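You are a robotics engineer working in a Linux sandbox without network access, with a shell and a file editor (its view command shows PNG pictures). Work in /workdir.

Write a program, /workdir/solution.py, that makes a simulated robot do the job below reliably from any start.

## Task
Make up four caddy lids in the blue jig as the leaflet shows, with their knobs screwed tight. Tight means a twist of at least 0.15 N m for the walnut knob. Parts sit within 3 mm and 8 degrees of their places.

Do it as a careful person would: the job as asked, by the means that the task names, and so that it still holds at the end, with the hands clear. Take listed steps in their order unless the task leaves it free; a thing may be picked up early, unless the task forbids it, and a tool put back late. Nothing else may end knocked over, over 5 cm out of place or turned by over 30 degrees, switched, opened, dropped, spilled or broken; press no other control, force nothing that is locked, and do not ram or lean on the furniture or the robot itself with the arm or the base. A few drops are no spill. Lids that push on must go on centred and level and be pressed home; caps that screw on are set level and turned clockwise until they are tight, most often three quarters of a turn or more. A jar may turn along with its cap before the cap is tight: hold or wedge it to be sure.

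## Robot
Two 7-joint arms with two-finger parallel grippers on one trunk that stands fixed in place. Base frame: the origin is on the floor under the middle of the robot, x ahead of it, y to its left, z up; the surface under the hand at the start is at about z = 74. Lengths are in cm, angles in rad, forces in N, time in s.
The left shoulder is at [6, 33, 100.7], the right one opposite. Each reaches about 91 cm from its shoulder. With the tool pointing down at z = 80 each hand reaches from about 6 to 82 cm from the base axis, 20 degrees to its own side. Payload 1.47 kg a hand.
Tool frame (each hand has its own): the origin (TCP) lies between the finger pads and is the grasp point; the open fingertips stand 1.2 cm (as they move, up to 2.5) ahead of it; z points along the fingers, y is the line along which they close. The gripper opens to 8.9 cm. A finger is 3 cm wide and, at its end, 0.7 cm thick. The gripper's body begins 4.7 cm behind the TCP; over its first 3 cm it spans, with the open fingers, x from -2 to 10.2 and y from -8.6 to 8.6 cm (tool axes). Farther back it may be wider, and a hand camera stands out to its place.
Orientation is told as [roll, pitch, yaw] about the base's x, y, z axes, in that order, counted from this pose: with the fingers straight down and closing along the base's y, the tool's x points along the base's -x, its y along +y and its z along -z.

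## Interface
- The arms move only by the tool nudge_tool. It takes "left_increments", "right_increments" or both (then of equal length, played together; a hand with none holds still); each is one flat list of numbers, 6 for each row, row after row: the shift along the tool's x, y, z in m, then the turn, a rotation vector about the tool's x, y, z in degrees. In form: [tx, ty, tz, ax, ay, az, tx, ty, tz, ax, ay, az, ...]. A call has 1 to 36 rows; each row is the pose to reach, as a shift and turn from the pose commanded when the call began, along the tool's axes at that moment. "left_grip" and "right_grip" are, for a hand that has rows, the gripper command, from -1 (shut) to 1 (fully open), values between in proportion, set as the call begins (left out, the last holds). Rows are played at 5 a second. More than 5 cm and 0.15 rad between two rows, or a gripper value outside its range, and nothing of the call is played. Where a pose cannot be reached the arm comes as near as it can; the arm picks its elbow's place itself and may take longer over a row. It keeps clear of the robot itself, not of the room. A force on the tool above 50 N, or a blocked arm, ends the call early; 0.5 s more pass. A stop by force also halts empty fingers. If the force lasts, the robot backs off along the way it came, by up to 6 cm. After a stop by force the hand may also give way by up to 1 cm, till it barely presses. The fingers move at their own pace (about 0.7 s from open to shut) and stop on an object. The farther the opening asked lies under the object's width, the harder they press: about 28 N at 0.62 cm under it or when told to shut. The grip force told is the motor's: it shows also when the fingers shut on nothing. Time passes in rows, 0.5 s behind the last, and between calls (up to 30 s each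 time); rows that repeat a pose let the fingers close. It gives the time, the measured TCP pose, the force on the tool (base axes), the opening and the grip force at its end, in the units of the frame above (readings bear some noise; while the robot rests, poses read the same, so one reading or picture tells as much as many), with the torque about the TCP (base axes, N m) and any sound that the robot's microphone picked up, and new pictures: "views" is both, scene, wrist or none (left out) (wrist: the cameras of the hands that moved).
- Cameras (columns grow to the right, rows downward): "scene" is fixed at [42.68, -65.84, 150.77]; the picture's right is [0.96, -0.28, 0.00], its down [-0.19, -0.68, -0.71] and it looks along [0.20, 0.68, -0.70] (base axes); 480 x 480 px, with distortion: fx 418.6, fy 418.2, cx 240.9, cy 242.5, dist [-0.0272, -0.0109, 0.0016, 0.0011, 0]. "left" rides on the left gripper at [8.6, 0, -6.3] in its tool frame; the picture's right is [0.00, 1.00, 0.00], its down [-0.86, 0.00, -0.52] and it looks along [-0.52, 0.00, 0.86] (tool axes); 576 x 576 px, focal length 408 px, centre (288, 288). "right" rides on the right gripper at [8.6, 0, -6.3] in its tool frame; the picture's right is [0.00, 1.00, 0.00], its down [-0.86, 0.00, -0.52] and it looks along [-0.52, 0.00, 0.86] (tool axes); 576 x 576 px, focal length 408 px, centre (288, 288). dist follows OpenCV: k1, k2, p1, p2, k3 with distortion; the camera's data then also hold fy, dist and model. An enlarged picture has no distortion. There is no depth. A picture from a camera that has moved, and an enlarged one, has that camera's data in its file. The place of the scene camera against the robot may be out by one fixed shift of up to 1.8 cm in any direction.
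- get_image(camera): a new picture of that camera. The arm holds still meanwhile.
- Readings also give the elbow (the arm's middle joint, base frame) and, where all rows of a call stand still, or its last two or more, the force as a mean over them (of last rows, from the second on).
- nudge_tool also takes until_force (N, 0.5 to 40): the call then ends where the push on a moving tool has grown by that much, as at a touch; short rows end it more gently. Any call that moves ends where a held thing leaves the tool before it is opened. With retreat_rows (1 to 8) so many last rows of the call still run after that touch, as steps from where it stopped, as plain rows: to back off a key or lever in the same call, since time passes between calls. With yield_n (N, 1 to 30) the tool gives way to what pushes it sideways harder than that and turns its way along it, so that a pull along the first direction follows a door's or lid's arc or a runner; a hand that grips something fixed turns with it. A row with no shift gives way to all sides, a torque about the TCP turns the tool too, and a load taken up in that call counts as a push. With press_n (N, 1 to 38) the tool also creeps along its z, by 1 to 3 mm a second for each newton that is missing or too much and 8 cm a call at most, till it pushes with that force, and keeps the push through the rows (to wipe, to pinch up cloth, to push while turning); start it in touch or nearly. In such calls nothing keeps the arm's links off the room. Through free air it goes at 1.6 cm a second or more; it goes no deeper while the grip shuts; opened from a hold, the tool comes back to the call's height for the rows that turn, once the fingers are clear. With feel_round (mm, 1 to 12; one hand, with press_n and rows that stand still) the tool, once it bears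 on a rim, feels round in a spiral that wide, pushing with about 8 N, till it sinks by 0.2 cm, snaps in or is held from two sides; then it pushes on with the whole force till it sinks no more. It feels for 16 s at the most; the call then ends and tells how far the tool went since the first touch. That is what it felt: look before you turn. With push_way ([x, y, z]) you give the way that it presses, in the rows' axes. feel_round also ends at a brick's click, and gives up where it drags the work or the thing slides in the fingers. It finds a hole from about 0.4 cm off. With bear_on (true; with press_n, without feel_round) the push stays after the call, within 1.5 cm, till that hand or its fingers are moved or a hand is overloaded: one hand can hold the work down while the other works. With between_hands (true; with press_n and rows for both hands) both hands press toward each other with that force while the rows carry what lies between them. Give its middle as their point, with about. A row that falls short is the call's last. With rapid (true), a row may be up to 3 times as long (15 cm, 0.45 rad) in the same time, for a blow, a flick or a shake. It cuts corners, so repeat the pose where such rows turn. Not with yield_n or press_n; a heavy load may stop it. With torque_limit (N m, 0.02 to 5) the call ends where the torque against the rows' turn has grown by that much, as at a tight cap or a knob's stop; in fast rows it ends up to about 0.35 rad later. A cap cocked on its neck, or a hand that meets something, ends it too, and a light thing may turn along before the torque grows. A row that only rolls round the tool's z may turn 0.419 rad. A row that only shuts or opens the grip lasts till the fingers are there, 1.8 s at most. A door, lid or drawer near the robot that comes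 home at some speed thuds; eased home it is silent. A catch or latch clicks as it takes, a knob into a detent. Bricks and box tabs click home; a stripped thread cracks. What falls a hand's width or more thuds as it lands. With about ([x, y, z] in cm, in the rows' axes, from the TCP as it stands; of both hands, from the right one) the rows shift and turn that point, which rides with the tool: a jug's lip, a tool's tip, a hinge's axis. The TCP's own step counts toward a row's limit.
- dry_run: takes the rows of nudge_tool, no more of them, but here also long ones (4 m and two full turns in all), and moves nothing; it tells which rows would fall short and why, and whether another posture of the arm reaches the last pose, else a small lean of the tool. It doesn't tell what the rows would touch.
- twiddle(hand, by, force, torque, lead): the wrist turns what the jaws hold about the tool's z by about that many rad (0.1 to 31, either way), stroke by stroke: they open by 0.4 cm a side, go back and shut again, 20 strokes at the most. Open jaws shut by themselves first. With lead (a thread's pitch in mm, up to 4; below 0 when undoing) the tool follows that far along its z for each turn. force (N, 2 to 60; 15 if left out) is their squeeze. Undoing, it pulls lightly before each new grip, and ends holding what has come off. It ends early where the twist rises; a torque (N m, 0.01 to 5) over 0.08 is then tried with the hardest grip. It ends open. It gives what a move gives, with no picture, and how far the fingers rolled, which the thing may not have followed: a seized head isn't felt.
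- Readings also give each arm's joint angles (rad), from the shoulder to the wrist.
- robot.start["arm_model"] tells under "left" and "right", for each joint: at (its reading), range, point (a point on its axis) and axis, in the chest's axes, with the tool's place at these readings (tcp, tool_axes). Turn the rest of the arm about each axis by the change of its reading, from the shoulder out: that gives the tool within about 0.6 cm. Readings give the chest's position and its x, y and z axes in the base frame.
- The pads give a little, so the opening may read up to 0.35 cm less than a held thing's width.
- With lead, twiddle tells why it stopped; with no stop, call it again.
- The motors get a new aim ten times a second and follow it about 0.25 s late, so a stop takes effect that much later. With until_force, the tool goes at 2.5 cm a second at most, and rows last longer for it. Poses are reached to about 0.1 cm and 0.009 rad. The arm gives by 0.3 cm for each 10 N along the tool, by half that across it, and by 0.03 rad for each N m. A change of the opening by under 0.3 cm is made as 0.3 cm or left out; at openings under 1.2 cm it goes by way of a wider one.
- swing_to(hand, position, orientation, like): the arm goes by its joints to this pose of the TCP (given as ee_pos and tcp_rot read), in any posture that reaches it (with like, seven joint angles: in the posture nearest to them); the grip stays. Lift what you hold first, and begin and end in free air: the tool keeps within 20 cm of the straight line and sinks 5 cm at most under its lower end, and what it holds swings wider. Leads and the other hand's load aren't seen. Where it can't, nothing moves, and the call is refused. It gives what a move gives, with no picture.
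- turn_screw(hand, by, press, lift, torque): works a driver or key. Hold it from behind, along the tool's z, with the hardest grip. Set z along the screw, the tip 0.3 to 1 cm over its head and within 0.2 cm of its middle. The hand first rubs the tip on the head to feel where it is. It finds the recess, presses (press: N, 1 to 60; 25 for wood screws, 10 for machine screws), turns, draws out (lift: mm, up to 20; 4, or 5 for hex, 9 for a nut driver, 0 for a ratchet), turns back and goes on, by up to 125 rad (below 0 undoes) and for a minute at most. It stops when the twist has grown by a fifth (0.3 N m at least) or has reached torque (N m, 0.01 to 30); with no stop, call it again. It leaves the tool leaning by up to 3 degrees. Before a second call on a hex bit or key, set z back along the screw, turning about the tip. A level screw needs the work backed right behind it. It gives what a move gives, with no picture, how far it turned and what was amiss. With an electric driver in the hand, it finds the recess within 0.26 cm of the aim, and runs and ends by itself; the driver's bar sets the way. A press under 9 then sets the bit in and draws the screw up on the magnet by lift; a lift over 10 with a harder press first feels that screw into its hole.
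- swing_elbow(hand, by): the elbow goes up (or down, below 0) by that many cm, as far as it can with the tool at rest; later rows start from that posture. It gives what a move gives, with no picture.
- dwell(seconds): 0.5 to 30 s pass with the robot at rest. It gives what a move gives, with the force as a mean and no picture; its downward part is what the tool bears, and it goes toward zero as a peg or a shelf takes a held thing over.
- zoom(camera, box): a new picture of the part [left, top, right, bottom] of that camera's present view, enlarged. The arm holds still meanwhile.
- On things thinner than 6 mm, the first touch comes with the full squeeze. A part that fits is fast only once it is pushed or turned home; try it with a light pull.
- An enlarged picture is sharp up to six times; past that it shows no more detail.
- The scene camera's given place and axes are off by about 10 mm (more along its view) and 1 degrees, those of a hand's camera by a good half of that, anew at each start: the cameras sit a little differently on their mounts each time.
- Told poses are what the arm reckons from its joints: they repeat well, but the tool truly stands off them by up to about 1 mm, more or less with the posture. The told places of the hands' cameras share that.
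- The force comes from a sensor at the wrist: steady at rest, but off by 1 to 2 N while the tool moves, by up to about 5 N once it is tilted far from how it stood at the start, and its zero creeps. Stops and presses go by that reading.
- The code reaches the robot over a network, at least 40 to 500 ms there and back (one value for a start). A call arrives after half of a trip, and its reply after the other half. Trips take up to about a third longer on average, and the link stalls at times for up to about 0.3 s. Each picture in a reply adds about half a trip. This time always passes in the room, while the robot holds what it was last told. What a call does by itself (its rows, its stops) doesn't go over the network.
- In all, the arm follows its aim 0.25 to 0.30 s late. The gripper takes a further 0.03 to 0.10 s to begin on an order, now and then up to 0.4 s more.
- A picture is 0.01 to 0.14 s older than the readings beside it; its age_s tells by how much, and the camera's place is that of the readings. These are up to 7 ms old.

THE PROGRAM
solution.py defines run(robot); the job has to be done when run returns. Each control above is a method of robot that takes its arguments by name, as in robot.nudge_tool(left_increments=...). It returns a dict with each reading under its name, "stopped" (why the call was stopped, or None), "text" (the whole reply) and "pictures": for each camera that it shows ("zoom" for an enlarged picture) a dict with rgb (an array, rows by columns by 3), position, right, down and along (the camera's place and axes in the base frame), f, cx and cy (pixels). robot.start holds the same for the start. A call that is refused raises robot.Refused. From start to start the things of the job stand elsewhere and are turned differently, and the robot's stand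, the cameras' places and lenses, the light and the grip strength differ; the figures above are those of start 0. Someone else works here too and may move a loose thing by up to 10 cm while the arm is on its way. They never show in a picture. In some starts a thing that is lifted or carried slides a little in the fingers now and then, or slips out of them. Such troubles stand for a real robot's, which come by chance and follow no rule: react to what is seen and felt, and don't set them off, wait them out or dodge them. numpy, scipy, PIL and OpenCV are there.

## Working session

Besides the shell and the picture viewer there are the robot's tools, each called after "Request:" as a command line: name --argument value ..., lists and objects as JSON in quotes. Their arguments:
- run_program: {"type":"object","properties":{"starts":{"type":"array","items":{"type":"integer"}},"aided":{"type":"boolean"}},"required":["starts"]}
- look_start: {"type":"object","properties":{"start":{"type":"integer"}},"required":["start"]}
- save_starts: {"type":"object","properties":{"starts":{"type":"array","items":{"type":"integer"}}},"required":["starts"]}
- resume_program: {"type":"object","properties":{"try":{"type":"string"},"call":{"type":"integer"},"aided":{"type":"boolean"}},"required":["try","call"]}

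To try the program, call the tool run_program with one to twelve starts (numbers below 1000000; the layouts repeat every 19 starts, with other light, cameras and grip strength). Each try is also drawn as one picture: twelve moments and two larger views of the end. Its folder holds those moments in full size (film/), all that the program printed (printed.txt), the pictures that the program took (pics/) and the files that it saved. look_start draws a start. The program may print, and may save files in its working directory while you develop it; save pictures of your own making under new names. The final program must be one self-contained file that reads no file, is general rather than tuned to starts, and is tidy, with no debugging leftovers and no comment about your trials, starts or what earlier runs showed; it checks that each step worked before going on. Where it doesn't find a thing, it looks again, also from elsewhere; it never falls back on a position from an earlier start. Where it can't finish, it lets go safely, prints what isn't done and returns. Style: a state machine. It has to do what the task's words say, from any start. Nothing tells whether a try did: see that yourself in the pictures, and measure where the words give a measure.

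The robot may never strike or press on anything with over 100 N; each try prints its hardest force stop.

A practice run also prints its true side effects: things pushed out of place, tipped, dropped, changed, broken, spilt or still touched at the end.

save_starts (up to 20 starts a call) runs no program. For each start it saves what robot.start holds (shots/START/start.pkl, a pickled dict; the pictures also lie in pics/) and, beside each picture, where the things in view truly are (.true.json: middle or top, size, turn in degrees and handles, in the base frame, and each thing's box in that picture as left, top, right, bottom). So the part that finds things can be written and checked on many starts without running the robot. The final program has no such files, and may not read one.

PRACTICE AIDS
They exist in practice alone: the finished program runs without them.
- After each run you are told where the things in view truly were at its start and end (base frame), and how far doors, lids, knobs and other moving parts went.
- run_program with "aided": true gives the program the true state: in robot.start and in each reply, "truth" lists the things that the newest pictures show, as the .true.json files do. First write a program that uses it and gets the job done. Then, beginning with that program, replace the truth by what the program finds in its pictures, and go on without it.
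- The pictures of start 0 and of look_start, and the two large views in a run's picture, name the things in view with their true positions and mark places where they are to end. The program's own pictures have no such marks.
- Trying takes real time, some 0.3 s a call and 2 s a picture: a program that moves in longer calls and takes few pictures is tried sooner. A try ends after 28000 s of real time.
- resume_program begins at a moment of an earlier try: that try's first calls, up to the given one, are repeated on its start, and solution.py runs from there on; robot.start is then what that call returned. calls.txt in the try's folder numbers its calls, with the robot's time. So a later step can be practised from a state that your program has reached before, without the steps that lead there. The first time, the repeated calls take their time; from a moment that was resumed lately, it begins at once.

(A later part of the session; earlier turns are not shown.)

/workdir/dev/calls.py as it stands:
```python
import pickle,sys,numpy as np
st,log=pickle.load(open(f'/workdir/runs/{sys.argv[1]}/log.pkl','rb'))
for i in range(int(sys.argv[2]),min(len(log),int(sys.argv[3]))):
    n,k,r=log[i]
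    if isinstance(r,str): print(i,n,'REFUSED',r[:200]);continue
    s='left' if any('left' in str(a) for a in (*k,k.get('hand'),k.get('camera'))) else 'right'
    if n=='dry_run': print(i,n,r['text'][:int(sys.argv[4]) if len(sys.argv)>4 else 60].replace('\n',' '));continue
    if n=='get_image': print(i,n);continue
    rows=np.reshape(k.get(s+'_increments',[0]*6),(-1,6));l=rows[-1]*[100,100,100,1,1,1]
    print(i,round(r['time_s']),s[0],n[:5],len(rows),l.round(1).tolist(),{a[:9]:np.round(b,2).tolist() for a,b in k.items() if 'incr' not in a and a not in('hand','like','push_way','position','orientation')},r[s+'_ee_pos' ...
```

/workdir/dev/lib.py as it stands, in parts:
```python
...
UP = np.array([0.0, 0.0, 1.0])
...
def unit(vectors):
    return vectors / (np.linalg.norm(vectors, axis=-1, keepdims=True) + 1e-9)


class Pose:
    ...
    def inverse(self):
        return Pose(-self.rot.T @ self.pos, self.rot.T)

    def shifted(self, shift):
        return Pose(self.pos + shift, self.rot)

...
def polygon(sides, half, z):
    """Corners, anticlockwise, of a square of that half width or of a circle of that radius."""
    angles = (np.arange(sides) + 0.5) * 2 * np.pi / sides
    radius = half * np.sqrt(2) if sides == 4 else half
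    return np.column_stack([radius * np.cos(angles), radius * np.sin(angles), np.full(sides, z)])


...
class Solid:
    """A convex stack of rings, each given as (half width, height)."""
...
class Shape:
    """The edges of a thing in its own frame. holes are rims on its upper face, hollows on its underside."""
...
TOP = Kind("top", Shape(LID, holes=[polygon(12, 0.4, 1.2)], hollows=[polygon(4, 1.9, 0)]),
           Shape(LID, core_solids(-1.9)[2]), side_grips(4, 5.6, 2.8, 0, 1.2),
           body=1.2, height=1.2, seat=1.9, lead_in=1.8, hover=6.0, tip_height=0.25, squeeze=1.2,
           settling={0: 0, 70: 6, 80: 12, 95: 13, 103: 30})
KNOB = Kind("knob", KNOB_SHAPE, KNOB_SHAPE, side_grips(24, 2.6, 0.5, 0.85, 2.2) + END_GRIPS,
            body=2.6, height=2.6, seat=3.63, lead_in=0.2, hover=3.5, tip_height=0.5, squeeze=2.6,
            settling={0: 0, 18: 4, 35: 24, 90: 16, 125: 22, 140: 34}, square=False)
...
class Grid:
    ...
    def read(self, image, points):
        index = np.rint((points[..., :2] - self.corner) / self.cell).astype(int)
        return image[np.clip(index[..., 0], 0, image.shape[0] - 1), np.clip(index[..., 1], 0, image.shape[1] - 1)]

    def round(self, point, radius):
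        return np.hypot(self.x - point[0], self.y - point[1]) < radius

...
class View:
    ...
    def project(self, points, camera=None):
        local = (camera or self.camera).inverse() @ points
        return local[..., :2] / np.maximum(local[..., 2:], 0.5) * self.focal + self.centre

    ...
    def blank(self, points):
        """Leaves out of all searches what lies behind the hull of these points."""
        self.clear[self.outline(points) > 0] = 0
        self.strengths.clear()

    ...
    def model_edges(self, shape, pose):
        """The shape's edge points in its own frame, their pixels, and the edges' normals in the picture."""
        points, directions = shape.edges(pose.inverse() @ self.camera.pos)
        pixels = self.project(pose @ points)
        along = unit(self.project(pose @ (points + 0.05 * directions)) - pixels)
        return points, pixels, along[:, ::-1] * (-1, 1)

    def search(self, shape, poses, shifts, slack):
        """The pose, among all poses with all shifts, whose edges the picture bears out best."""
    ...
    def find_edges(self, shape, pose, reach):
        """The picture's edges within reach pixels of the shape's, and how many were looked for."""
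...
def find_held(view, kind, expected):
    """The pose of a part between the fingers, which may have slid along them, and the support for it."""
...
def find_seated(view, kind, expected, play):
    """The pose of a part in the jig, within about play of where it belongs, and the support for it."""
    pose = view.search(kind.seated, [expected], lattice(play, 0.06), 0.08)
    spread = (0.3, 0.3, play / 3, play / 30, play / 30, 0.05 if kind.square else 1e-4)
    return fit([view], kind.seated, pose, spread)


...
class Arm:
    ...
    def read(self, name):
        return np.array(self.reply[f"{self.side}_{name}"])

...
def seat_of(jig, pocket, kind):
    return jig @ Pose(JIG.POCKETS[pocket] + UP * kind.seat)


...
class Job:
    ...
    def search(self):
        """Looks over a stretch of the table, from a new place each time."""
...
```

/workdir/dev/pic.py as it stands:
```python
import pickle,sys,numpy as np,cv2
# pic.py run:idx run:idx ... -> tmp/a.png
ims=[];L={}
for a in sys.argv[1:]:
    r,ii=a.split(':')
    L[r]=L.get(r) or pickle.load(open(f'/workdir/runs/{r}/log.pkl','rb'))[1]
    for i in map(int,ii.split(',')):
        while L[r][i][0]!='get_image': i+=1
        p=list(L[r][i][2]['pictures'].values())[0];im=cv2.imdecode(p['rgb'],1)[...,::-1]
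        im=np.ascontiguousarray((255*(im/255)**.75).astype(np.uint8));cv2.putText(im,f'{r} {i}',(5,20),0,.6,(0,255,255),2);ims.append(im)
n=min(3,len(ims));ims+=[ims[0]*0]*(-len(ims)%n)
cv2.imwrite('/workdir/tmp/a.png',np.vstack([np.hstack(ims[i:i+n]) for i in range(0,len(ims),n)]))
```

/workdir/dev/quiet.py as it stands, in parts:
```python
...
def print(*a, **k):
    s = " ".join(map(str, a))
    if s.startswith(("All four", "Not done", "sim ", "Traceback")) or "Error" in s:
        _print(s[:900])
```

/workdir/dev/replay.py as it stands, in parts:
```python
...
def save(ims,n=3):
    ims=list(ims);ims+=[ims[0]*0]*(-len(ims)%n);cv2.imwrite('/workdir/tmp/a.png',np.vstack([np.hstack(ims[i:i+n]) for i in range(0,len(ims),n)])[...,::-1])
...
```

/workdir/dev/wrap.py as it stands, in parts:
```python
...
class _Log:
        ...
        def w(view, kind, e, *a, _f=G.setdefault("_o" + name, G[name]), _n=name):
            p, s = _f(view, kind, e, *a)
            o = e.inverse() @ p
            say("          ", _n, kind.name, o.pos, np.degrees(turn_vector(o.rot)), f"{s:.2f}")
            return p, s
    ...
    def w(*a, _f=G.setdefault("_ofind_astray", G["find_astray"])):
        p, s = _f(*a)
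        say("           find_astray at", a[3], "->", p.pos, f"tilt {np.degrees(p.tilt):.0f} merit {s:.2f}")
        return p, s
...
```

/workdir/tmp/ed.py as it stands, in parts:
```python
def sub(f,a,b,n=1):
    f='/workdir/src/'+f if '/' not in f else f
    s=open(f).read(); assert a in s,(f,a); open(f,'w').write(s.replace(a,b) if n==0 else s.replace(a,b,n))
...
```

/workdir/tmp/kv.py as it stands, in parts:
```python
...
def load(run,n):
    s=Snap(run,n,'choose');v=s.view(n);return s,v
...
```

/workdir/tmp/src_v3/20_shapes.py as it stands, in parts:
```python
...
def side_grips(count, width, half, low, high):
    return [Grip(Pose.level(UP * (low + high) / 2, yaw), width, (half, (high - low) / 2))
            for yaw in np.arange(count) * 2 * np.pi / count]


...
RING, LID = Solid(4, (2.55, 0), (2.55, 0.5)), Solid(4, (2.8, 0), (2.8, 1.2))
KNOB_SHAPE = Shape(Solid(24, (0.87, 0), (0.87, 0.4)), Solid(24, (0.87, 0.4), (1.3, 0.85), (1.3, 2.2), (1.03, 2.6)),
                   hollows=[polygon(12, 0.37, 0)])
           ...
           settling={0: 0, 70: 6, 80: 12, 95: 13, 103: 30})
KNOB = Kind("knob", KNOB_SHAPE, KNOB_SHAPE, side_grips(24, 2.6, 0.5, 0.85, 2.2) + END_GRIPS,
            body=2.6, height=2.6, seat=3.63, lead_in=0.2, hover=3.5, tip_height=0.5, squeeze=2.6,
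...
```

View /workdir/tmp/a.png

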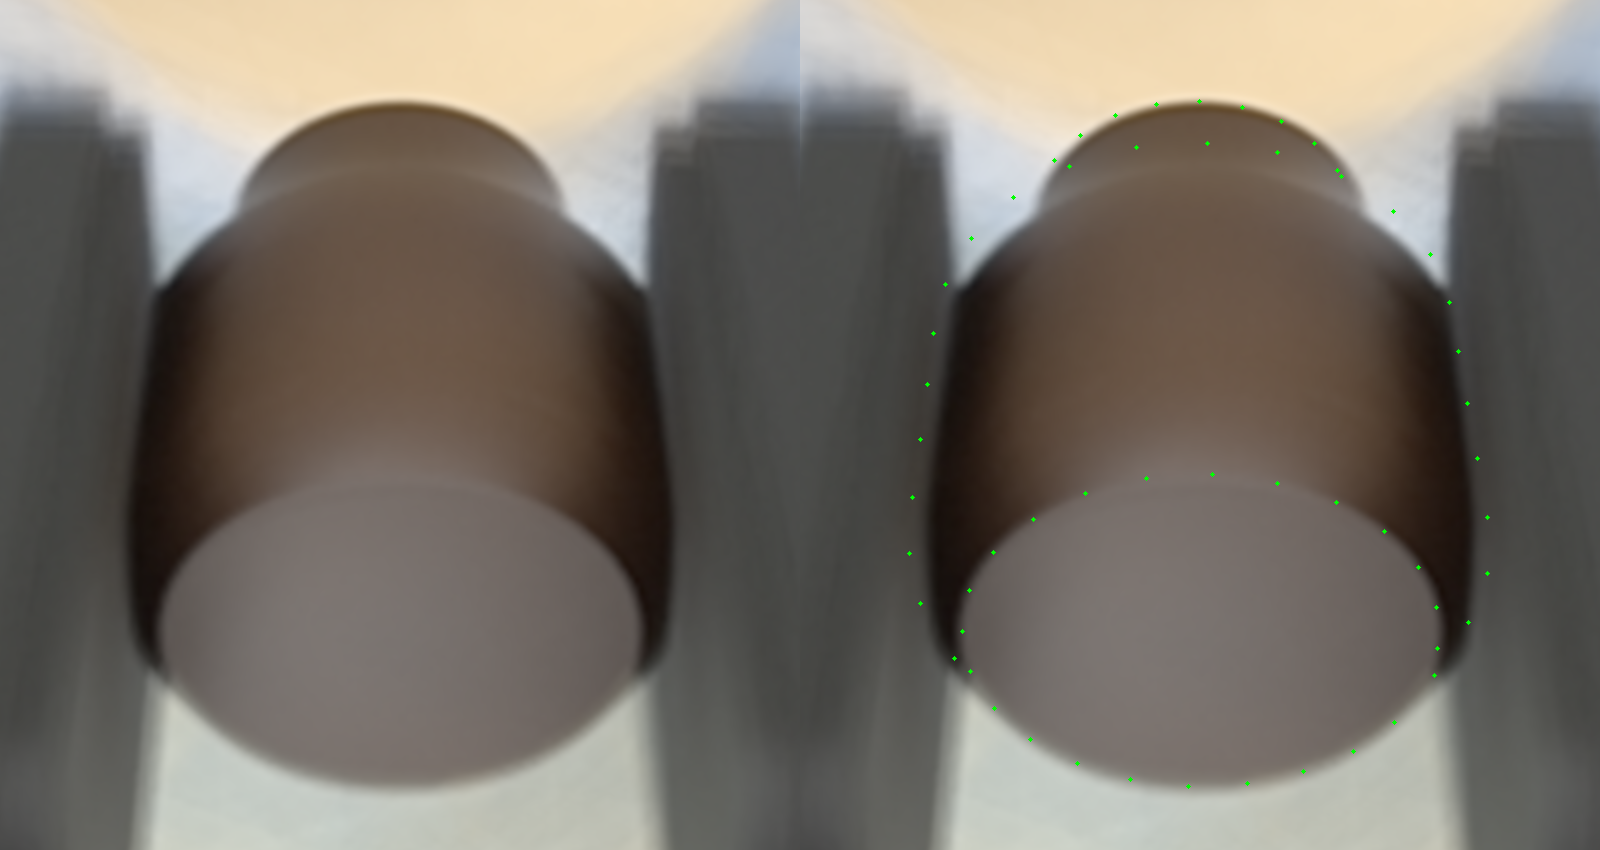

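```bash
cd /workdir; cat > tmp/kfit2.py <<'E'
from kfit import *
P=pickle.load(open('/workdir/tmp/kp.pkl','rb'))
def rings(q): return [(q[0],0),(q[0],q[1]),(q[2],q[3]),(q[4],q[5]),(q[6],2.6)]
def shape(q,n=32):
    R=rings(q);return Shape(Solid(n,*R[:2]),Solid(n,*R[1:]))
def morph(pts,q0,q):
    a,b=np.array(rings(q0)),np.array(rings(q));z=pts[:,2]
    k=np.interp(z,a[:,1],np.arange(len(a)));r0=np.interp(k,np.arange(len(a)),a[:,0]);r=np.interp(k,np.arange(len(a)),b[:,0])
    return np.column_stack([pts[:,:2]*(r/r0)[:,None],np.interp(k,np.arange(len(a)),b[:,1])])
q=np.array([.9,.5,1.27,1.1,1.27,2.1,1.05]);X=np.array([p.pos-c['e'].pos for p,c in zip(P,C)])
for i,c in enumerate(C):
    ray=unit(P[i].pos+UP*1.3-c['view'].camera.pos);X[i]-=ray*X[i][2]/ray[2]
from scipy.sparse import lil_matrix
for it,reach in enumerate((4,3,2.5,2,2)):
    S=shape(q);E=[c['view'].find_edges(S,c['e'].shifted(x),reach) for c,x in zip(C,X)];q0=q.copy()
    def f(w):
        q,X=w[:7],w[7:].reshape(-1,3)
        return np.concatenate([np.r_[((c['view'].project(c['e'].shifted(x)@morph(p,q0,q))-px)*n).sum(1)/.4,x[2]/.1] for c,x,(p,px,n,_) in zip(C,X,E)]+[(q-q0)/.2])
    sp=lil_matrix((len(f(np.r_[q,X.ravel()])),7+X.size),dtype=int);sp[:,:7]=1;r=0
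    for i,e in enumerate(E): sp[r:r+len(e[0])+1,7+3*i:10+3*i]=1;r+=len(e[0])+1
    o=least_squares(f,np.r_[q,X.ravel()],jac_sparsity=sp,loss='soft_l1',max_nfev=25);q,X=o.x[:7],o.x[7:].reshape(-1,3)
    print(q.round(3).tolist(),'rms px',np.median(abs(o.fun))*.4*1.48,'n',np.mean([len(e[0]) for e in E]),np.mean([e[3] for e in E]),'z',X[:,2].mean().round(3),X[:,2].std().round(3))
acc=[]
for c,x in zip(C,X):
    v,p=c['view'],c['e'].shifted(x)
    if c['hand'].tilt<np.pi-.02: continue
    a,b=v.project(p@np.array([[0,0,2.6],[-.87,0,0]]))
    M=cv2.estimateAffinePartial2D(np.float32([a,b]),np.float32([[400,640],[400,100]]))[0]
    acc.append((cv2.warpAffine(v.rgb,M,(800,850),flags=cv2.INTER_CUBIC),[M@np.r_[x,1] for x in v.model_edges(shape(q),p)[1]]))
im=(255*(np.mean([a for a,_ in acc],0).clip(0,255)/160).clip(0,1)**.6).astype(np.uint8)
for _,pts in acc[::12]:
    for x in pts: cv2.circle(im,tuple(x.astype(int)),1,(0,255,0),-1)
save([im],1)
E
time OMP_NUM_THREADS=1 PYTHONPATH=dev:tmp:$PYTHONPATH python tmp/kfit2.py | tail
```

```text
[0.899, 0.476, 1.235, 0.877, 1.327, 2.197, 1.051] rms px 0.3301344219125938 n 60.916666666666664 64.38888888888889 z -0.02 0.07
[0.896, 0.464, 1.273, 0.97, 1.244, 2.37, 1.05] rms px 0.24131463028691688 n 54.861111111111114 58.166666666666664 z -0.011 0.072
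[0.895, 0.488, 1.285, 0.99, 1.26, 2.34, 1.05] rms px 0.2905589825888624 n 57.708333333333336 61.69444444444444 z -0.009 0.072
[0.897, 0.507, 1.288, 0.993, 1.282, 2.304, 1.05] rms px 0.24877222011467898 n 55.68055555555556 60.30555555555556 z -0.015 0.072
[0.897, 0.518, 1.291, 0.996, 1.306, 2.265, 1.05] rms px 0.23072385442263685 n 54.47222222222222 59.361111111111114 z -0.017 0.072
real	0m6.265s
user	0m5.503s
sys	0m1.502s
```

View /workdir/tmp/a.png

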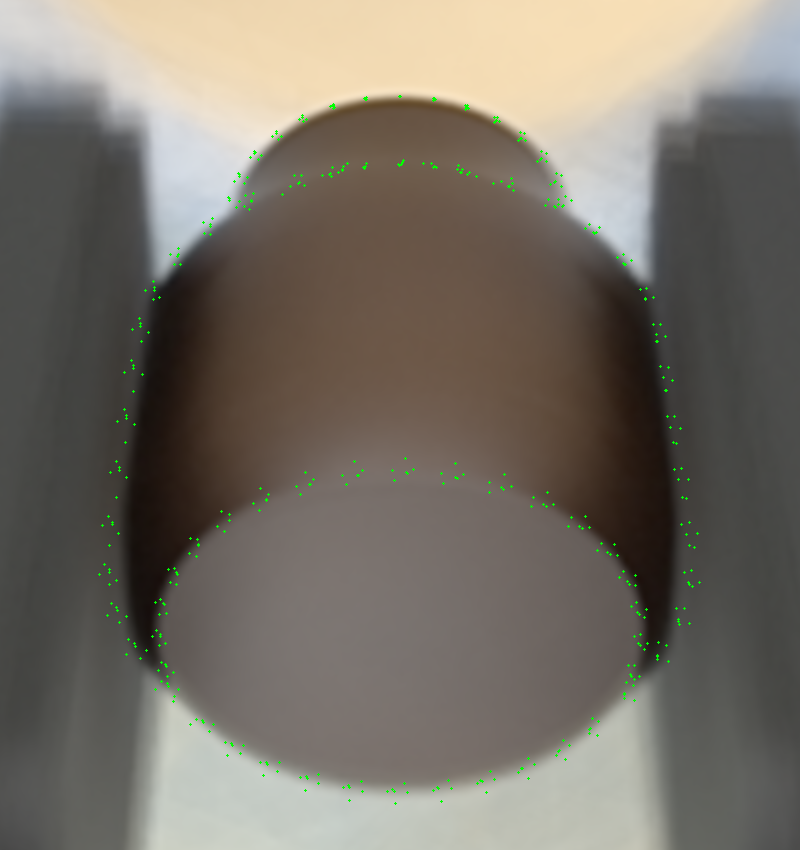

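```bash
cd /workdir; cp -r src tmp/src_v4; cat dev/mk.sh; cat > tmp/keval.py <<'E'
from kfit import *
import lib
def K(shape): return replace(KNOB,shape=shape,seated=shape)
new=Shape(Solid(24,(0.9,0),(0.9,.5)),Solid(24,(.9,.5),(1.3,1.0),(1.3,2.25),(1.055,2.6)),hollows=[polygon(12,0.37,0)])
for name,kind in (('old',KNOB),('new',K(new))):
    R=[]
    for c in C:
        v=c['view'];cl=v.clear.copy()
        p,s=find_held(v,kind,c['e'])
        v.blank(p@(kind.shape.corners*1.06-UP*.1))
        t,st=find_seated(v,TOP,seat_of(c['jig'],c['pocket'],TOP),.2)
        v.clear=cl;v.strengths.clear()
        h=p.pos[2]+c['touch'][2]-c['hand'].pos[2]-(t.pos[2]+KNOB.seat-TOP.seat)
        R.append([*(c['e'].inverse()@p).pos,s,st,h,(t.pos-seat_of(c['jig'],c['pocket'],TOP).pos)[2]])
    R=np.array(R);print(name,R.mean(0),R.std(0))
    print(np.sort(R[:,5]));print(np.sort(R[:,4])[:8])
    print([(c['run'][4:],r[[0,2,5]].round(2).tolist()) for c,r in zip(C,R) if np.linalg.norm(r[[0,2]])>.22])
E
time OMP_NUM_THREADS=1 PYTHONPATH=dev:tmp:$PYTHONPATH python tmp/keval.py | tail -30
```

```text
#!/bin/bash
# usage: mk.sh [extra.py]   -> solution.py = program + extra
cd /workdir; cat src/*.py > dev/lib.py; cat src/*.py "$@" > solution.py
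old [-0.09 -0.01  0.06  0.8   0.9   0.14 -0.04] [0.11 0.05 0.08 0.05 0.11 0.13 0.02]
[-0.55 -0.43 -0.04  0.01  0.01  0.04  0.05  0.05  0.05  0.07  0.07  0.07  0.07  0.08  0.08  0.09  0.09  0.09  0.09  0.09  0.1   0.1   0.1   0.1   0.11  0.12  0.12  0.12  0.13  0.13  0.13  0.14  0.14
  0.14  0.16  0.16  0.16  0.16  0.16  0.17  0.17  0.18  0.18  0.18  0.19  0.19  0.19  0.19  0.19  0.19  0.2   0.2   0.2   0.21  0.21  0.21  0.22  0.22  0.22  0.22  0.24  0.24  0.25  0.25  0.26  0.27
  0.29  0.29  0.29  0.32  0.32  0.33]
[0.3  0.36 0.76 0.76 0.8  0.83 0.86 0.86]
[('start1000', [-0.24, -0.03, 0.13]), ('start1001', [-0.29, 0.0, 0.21]), ('start1001', [-0.22, -0.01, 0.16]), ('start1003', [-0.22, 0.04, 0.24]), ('start1003', [-0.18, 0.17, 0.2]), ('start1004', [0.01, 0.23, 0.27]), ('start1005', [-0.15, 0.31, 0.19]), ('start1006', [-0.45, 0.19, 0.32]), ('start1006', [-0.16, 0.19, 0.19]), ('start1007', [-0.27, 0.02, 0.25]), ('start1015', [-0.16, 0.18, 0.33]), ('start1017', [-0.39, -0.13, 0.14])]
new [-0.01 -0.01 -0.01  0.88  0.9   0.07 -0.04] [0.1  0.05 0.06 0.05 0.11 0.12 0.02]
[-0.61 -0.48 -0.02 -0.02 -0.01 -0.01 -0.01 -0.   -0.    0.01  0.01  0.02  0.02  0.02  0.02  0.02  0.03  0.03  0.03  0.03  0.03  0.03  0.03  0.03  0.04  0.04  0.05  0.05  0.05  0.05  0.06  0.06  0.06
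  0.07  0.07  0.07  0.07  0.08  0.09  0.09  0.09  0.09  0.1   0.1   0.1   0.1   0.11  0.11  0.11  0.12  0.13  0.13  0.14  0.14  0.14  0.15  0.15  0.15  0.16  0.16  0.16  0.17  0.17  0.18  0.18  0.18
  0.19  0.19  0.2   0.23  0.24  0.24]
[0.3  0.36 0.76 0.76 0.8  0.82 0.86 0.86]
[('start14', [0.24, -0.03, -0.01]), ('start1005', [-0.03, 0.22, 0.09]), ('start1006', [-0.27, 0.02, 0.15]), ('start1017', [-0.26, -0.25, 0.02])]
real	0m34.909s
user	0m32.727s
sys	0m2.131s
```

```bash
cd /workdir; PYTHONPATH=tmp:$PYTHONPATH python - <<'E'
from ed import *
sub('src/20_shapes.py','Shape(Solid(24, (0.87, 0), (0.87, 0.4)), Solid(24, (0.87, 0.4), (1.3, 0.85), (1.3, 2.2), (1.03, 2.6)),','Shape(Solid(24, (0.9, 0), (0.9, 0.5)), Solid(24, (0.9, 0.5), (1.3, 1.0), (1.3, 2.25), (1.055, 2.6)),')
sub('src/20_shapes.py','side_grips(24, 2.6, 0.5, 0.85, 2.2)','side_grips(24, 2.6, 0.5, 1.0, 2.25)')
E
cat tmp/ed.py; dev/mk.sh dev/wrap.py
cat > tmp/under.py <<'E'
import re,glob,numpy as np
for f in sorted(glob.glob('runs/01[238]*/trace.txt')):
    L=open(f).read().split('\n');o=[]
    for i,l in enumerate(L[:-3]):
        m=re.match(r'\s+find_seated (\w+) \[(.*?)\] \[(.*?)\] (.*)',l)
        if m and ' align' in L[i+1]:
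            p=np.array(m[2].split(),float)
            if float(m[4])<.62 or np.linalg.norm(p[:2])>.28: o.append(f"{re.search(r'#\d+',L[i+1])[0]} {m[1]} {m[4]} {np.linalg.norm(p[:2]):.2f} "+(re.search(r'h \S+',L[i+2]) or ['-'])[0])
    if o: print(f[5:-10],len(o),' | '.join(o[:7]))
E
python tmp/under.py
```

```text
def sub(f,a,b,n=1):
    f='/workdir/src/'+f if '/' not in f else f
    s=open(f).read(); assert a in s,(f,a); open(f,'w').write(s.replace(a,b) if n==0 else s.replace(a,b,n))
def between(f,a,b,new):
    f='/workdir/src/'+f if '/' not in f else f
    s=open(f).read(); i=s.index(a); j=s.index(b,i+1) if b else len(s); open(f,'w').write(s[:i]+new+s[j:])
013_start11 18 #971 top 0.44 0.18 h 0.55 | #977 top 0.46 0.14 h 0.56 | #983 top 0.40 0.15 h 0.59 | #1016 top 0.43 0.21 h 0.58 | #1022 top 0.33 0.16 h 0.58 | #1028 top 0.39 0.20 h 0.58 | #1064 top 0.51 0.19 h 0.60
018_start1006 15 #191 seal 0.57 0.09 h -0.15 | #288 top 0.27 0.21 h 0.84 | #294 top 0.23 0.25 h 0.89 | #329 top 0.35 0.25 h 1.96 | #333 top 0.34 0.29 h 1.05 | #339 top 0.29 0.12 h 0.78 | #375 top 0.30 0.19 h -0.55
018_start1018 1 #209 seal 0.61 0.05 h -0.03
```

```bash
cd /workdir; grep -v "^  *find" runs/013_start11/trace.txt | awk '{split($2,a,/[#-]/); if (a[2]>=860 && a[2]<=980) print}' | cut -c1-140 | head -40; python dev/pic.py 013_start11:971,977,1016
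```

```text
  1428 #864-876 inspect [4, 3, 3, 4] [0, 0, 0, 2] leads [] 
  1428 #876-876 choose knob ASTRAY [ 50.15 -36.84  75.28] right cost 7.1 pitch 0 swing 277>217 pocket None 
  1442 #876-881 approach [ 50.15 -36.84  75.28] 
  1447 #881-884 take w 2.6 f 23.6 held [-1.22  0.08  2.66] 
  1454 #884-887 carry  
  1463 #887-893 put_down  
  1475 #893-905 inspect [4, 3, 3, 4] [0, 0, 0, 2] leads [] 
  1475 #905-905 choose knob [ 58.8  -41.94  74.  ] right cost 0.0 pitch 0 swing 80>104 pocket 1 
  1482 #905-908 approach [ 58.77 -41.94  74.02] 
  1487 #908-911 take w 2.6 f 24.1 held [0. 0. 3.] 
  1491 #911-914 carry  
  1491 #914-915 align w 2.6 seat [ 0.06 -0.09 -0.04] 
  1495 #915-917 insert h 0.26 off [ 0.06 -0.01] F [-0.3  0.1  0.3] 
  1505 #917-924 start_thread  
  1574 #924-952 screw  
  1580 #952-959 tighten {0: 0.209, 3: 0.21, 1: 0.198} 
  1583 #959-962 release  
  1583 #962-962 choose knob [ 75.85 -14.95  73.99] right cost 1.2 pitch -6 swing 45>57 pocket 2 
  1589 #962-965 approach [ 75.79 -14.94  74.04] 
  1595 #965-968 take w 2.56 f 23.7 held [ 0.16 -0.    3.09] 
  1599 #968-971 carry  
  1599 #971-972 align w 2.56 seat [-0.17 -0.06  0.01] 
  1603 #972-974 insert h 0.55 off [ 0.04 -0.  ] F [ 0.  -0.3 -0.3] 
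  1603 #974-974 retry  
  1605 #974-977 carry  
  1605 #977-978 align w 2.56 seat [-0.13 -0.06  0.02] 
  1609 #978-980 insert h 0.56 off [-0.02  0.03] F [ 0.5 -0.1 -0.2] 
  1609 #980-980 retry  
  1611 #980-983 carry  
```

View /workdir/tmp/a.png

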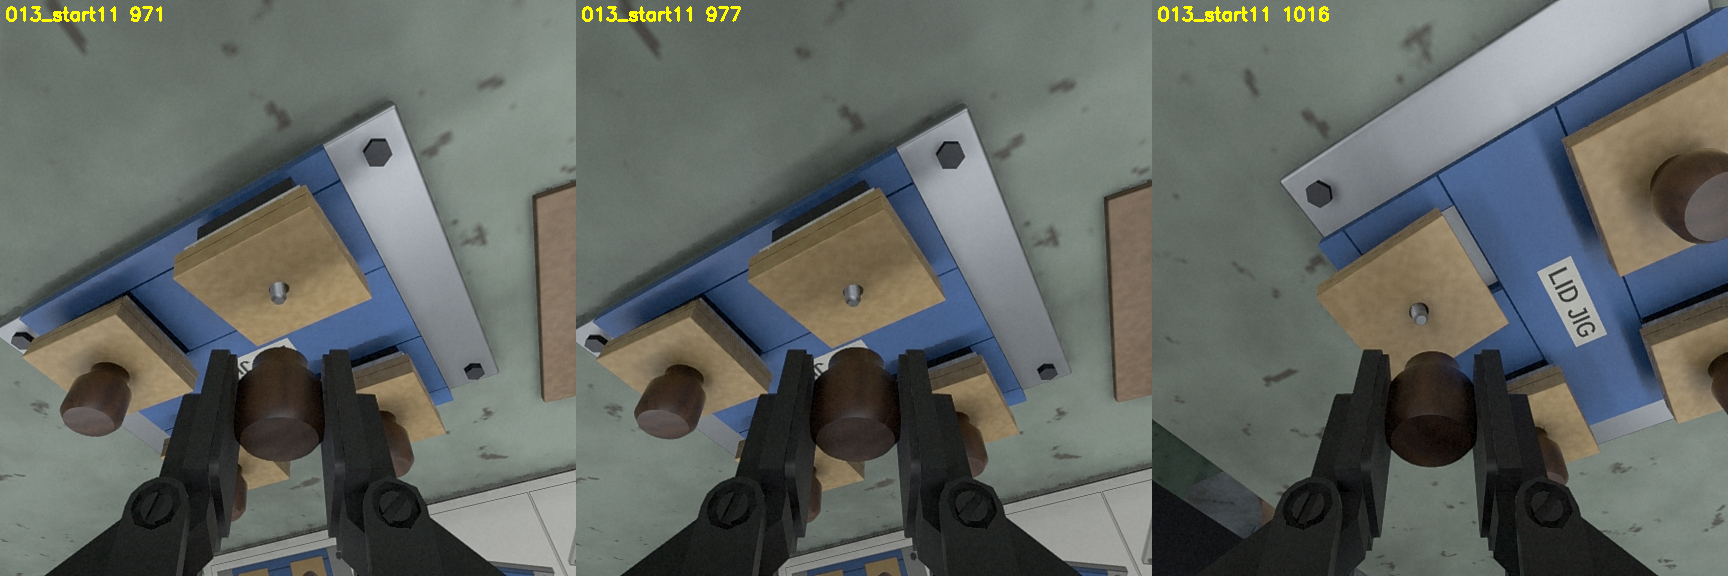

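```bash
cd /workdir; cat > tmp/bias.py <<'E'
import re,glob,numpy as np,collections
np.set_printoptions(suppress=True,precision=2,linewidth=200)
D=collections.defaultdict(list)
for f in sorted(glob.glob('runs/01[38]*/trace.txt')):
    L=open(f).read().split('\n')
    for i,l in enumerate(L[:-4]):
        m=re.match(r'\s+find_held (\w+) \[(.*?)\] \[(.*?)\] (.*)',l)
        if not m or ' take' not in L[i-2]: continue
        ch=next((x for x in L[i::-1] if ' choose ' in x),'')
        ins=next((x for x in L[i:i+4] if ' insert h' in x),None)
        if 'ASTRAY' in ch or not ins: continue
        a,b=map(int,re.search(r'#(\d+)-(\d+)',ins).groups())
        off=np.array(ins.split('off [')[1].split(']')[0].split(),float)
        D[m[1]].append([*np.array(m[2].split(),float),float(m[4]),float(re.search(r'h (\S+)',ins)[1]),np.linalg.norm(off),b-a>2])
for k,v in D.items():
    v=np.array(v);print(k,len(v),'med',np.median(v,0),'mad',1.48*np.median(abs(v-np.median(v,0)),0),'feel',v[:,-1].mean().round(2))
E
python tmp/bias.py; grep -n "" runs/018_start1001/trace.txt | awk '{split($3,a,/[#-]/); if (a[2]>=200) f=1; if (a[2]>=222) f=0; if (f) print}' | cut -c1-150 | head -14; python dev/calls.py 018_start1001 203 216 200 | cut -c1-330
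```

```text
core 80 med [ 0.02  0.01  0.01  0.86 -0.01  0.05  0.  ] mad [0.07 0.04 0.06 0.05 0.04 0.03 0.  ] feel 0.19
seal 80 med [0.04 0.   0.01 0.94 0.01 0.05 0.  ] mad [0.07 0.04 0.04 0.04 0.04 0.03 0.  ] feel 0.16
top 76 med [ 0.05 -0.01  0.02  0.98 -0.07  0.07  0.  ] mad [0.06 0.06 0.04 0.03 0.04 0.04 0.  ] feel 0.11
knob 80 med [-0.07 -0.01  0.04  0.79  0.17  0.05  0.  ] mad [0.11 0.06 0.03 0.04 0.09 0.03 0.  ] feel 0.0
90:   345 #200-200 choose top [ 47.05 -22.85  73.95] right cost 0.1 pitch 0 swing 165>205 pocket 3 
91:   351 #200-203 approach [ 47.02 -22.88  73.89] 
92:   356 #203-206 take w 5.61 f 27.2 held [0.   0.   2.52] 
93:   360 #206-209 carry  
94:           find_held top [0.05 0.02 0.08] [-0.06 -0.34 -0.13] 0.96
95:           find_seated seal [ 0.09 -0.07  0.02] [-0.07  0.03  0.2 ] 1.00
96:   360 #209-210 align w 5.61 seat [ 0.09 -0.07  0.02] 
97:   !! insert the top is not in the right hand
98:   382 #210-213 insert h -0.10 off [-0.04  0.48] F [0.6 0.3 0. ] 
99:   386 #213-215 recover  
100:           find_astray at [56.7 -8.5 77.5] -> [56.94 -8.26 77.41] tilt 30 merit 1.38
101:   398 #215-227 inspect [2, 3, 2, 2] [0, 0, 3, 3] leads [] cpu 7
203 352 r nudge 3 [-0.0, -0.0, 4.5, 0.0, -0.0, 0.0] {} [46.98, -22.84, 79.82] -151 F [-0.2, 0.5, -0.3] M 0.01 w 7.17 0.0 
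204 355 r nudge 8 [0.0, 0.0, 3.5, -0.0, -0.0, 0.0] {'until_for': 7} [47.01, -22.89, 76.37] -151 F [0.3, 0.6, -0.4] M 0.01 w 7.17 0.1 
205 356 r nudge 2 [0.0, 0.0, 0.0, 0.0, 0.0, 0.0] {'right_gri': -0.01} [47.02, -22.89, 76.4] -151 F [-0.6, 0.6, 0.8] M 0.02 w 5.61 27.2 
206 358 r nudge 5 [0.0, -0.0, -5.8, 0.0, 0.0, 0.0] {} [46.9, -22.88, 82.15] -151 F [0.1, 0.6, -0.7] M 0.0 w 5.61 28.0 
207 dry_run every row is in reach
208 360 r nudge 7 [16.6, -6.9, -3.0, -0.0, -0.1, 29.2] {} [58.28, -8.87, 85.16] 180 F [0.1, 0.3, -0.2] M 0.0 w 5.61 27.7 
209 get_image
210 363 r nudge 8 [0.1, 0.0, 3.6, -0.1, 0.3, -0.4] {'until_for': 8} [58.31, -8.89, 81.55] 180 F [0.0, 0.5, -0.4] M 0.01 w 5.61 28.0 
211 366 r nudge 20 [-0.0, -0.0, 2.9, -0.0, 0.1, -0.1] {'until_for': 6} [58.31, -8.83, 80.34] -180 F [-0.1, 0.9, -0.7] M 0.0 w 5.61 27.8 stopped in row 12 (right hand): the force on the tool changed by as much as was asked; the commanded pose now lies on the row's line, as far along as the tool got
212 382 r nudge 3 [0.0, 0.0, 0.0, 0.0, 0.0, 0.0] {'press_n': 8, 'feel_roun': 4} [58.3, -8.33, 79.07] -180 F [0.6, 0.3, 0.0] M 0.01 w 4.52 0.0 stopped in row 3 (right hand): the force on the tool passed its limit at 54 N (the readings are from after the stop); the commanded pose is now the measured one
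213 384 r nudge 2 [0.0, 0.0, 0.0, 0.0, 0.0, 0.0] {'right_gri': 0.29} [58.22, -8.15, 78.9] -180 F [0.0, 0.7, -0.2] M 0.0 w 5.75 0.2 
214 386 r nudge 6 [0.0, 0.0, -8.0, 0.0, 0.0, 0.0] {} [58.21, -8.11, 86.9] -180 F [-0.1, 0.6, -1.1] M 0.0 w 5.75 0.2 
215 dry_run every row is in reach
```

```bash
cd /workdir; cat > tmp/stall.py <<'E'
import re,glob,numpy as np,collections,pickle
np.set_printoptions(suppress=True,precision=2,linewidth=200)
D=collections.defaultdict(list);lift=[]
for f in sorted(glob.glob('runs/01[238]*/trace.txt')):
    L=open(f).read().split('\n');log=pickle.load(open(f[:-9]+'log.pkl','rb'))[1]
    for i,l in enumerate(L):
        ch=next((x for x in L[i::-1] if ' choose ' in x),'');s='left' if 'left' in ch else 'right'
        if ' start_thread' in l and '#' in l:
            a,b=map(int,re.search(r'#(\d+)-(\d+)',l).groups())
            if b-a>4: lift.append([log[a+2][2][s+'_ee_pos'][2]-log[a+1][2][s+'_ee_pos'][2],np.hypot(*log[a+1][2][s+'_force'][:2]),log[a+1][2][s+'_force'][2],log[a+2][2][s+'_force'][2],log[a+4][2][s+'_force'][2]])
        if ' insert h' not in l: continue
        a,b=map(int,re.search(r'#(\d+)-(\d+)',l).groups())
        if b-a<3: continue
        k=ch.split('choose ')[1].split()[0];h=float(re.search(r'h (\S+)',l)[1])
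        p0,p1=(np.array(log[j][2][s+'_ee_pos']) for j in (a+1,b-1))
        D[k].append(f"{h+p0[2]-p1[2]:.2f}>{h:.1f}({np.linalg.norm((p1-p0)[:2]):.2f},{log[b-1][2]['time_s']-log[a+1][2]['time_s']:.0f}s)")
for k,v in D.items(): print(k,' '.join(sorted(v)))
lift=np.array(lift);print(np.percentile(lift,[0,5,50,95,100],axis=0))
E
python tmp/stall.py
```

```text
Traceback (most recent call last):
  File "/workdir/tmp/stall.py", line 10, in <module>
    if b-a>4: lift.append([log[a+2][2][s+'_ee_pos'][2]-log[a+1][2][s+'_ee_pos'][2],np.hypot(*log[a+1][2][s+'_force'][:2]),log[a+1][2][s+'_force'][2],log[a+2][2][s+'_force'][2],log[a+4][2][s+'_force'][2]])
                                                                                                                                                                                ~~~~~~~~~~~^^^^^^^^^^^^
KeyError: 'left_force'
```

```bash
cd /workdir; sed -i "s/if b-a>4: lift/if b-a>4 and all(s+'_force' in log[a+j][2] for j in (1,2,4)): lift/" tmp/stall.py; python tmp/stall.py
```

```text
core 0.27>-0.1(0.05,18s) 0.27>-0.1(0.09,18s) 0.28>-0.1(0.07,18s) 0.29>-0.1(0.01,18s) 0.29>0.0(0.15,18s) 0.30>-0.1(0.05,18s) 0.32>0.0(0.05,8s) 0.33>-0.1(0.02,17s) 0.33>-0.1(0.10,18s) 0.33>-0.1(0.12,10s) 0.34>-0.1(0.04,18s) 0.35>-0.0(0.12,18s) 0.37>-0.0(0.03,17s) 0.37>-0.1(0.11,8s) 0.37>0.0(0.11,18s) 0.37>0.0(0.13,18s) 0.38>-0.0(0.05,18s) 0.38>-0.1(0.04,12s) 0.39>-0.0(0.01,18s) 0.39>-0.0(0.04,18s) 0.40>0.0(0.13,10s) 0.41>-0.0(0.15,7s) 0.41>-0.0(0.23,7s) 0.45>-0.0(0.09,8s) 0.45>0.1(0.12,18s)
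seal 0.57>-0.1(0.11,3s) 0.60>-0.4(0.07,18s) 0.62>-0.1(0.10,3s) 0.62>-0.1(0.11,3s) 0.63>-0.3(0.07,18s) 0.63>-0.3(0.14,18s) 0.65>-0.0(0.27,18s) 0.65>-0.1(0.12,18s) 0.65>-0.2(0.17,18s) 0.67>-0.0(0.06,3s) 0.67>-0.1(0.15,3s) 0.67>0.0(0.05,3s) 0.68>-0.1(0.11,4s) 0.68>-0.1(0.12,3s) 0.68>-0.1(0.24,7s) 0.68>0.0(0.11,3s) 0.69>-0.1(0.09,3s) 0.69>-0.1(0.14,18s) 0.71>-0.0(0.13,3s) 1.16>-0.2(0.16,26s)
top 0.34>0.4(0.07,24s) 0.35>0.3(0.50,34s) 0.38>0.3(0.35,24s) 0.44>0.2(0.38,12s) 0.76>-0.5(0.51,17s) 1.15>-0.1(0.07,3s) 1.17>-0.1(0.50,16s) 1.18>-0.1(0.06,18s) 1.21>0.0(0.42,18s) 1.22>-0.3(0.24,18s) 1.23>-0.1(0.16,18s) 1.23>-0.1(0.34,7s) 1.30>-0.0(0.15,5s) 1.34>-0.0(0.31,5s) 1.38>-0.0(0.37,6s)
[[ 0.26  0.2  -1.4  -3.   -1.7 ]
 [ 0.35  0.63 -0.6  -1.8  -0.9 ]
 [ 0.51  2.34  1.1  -0.6   1.3 ]
 [ 0.59  4.12  3.2   0.6   7.9 ]
 [ 0.69  5.66  3.9   3.   12.7 ]]
```

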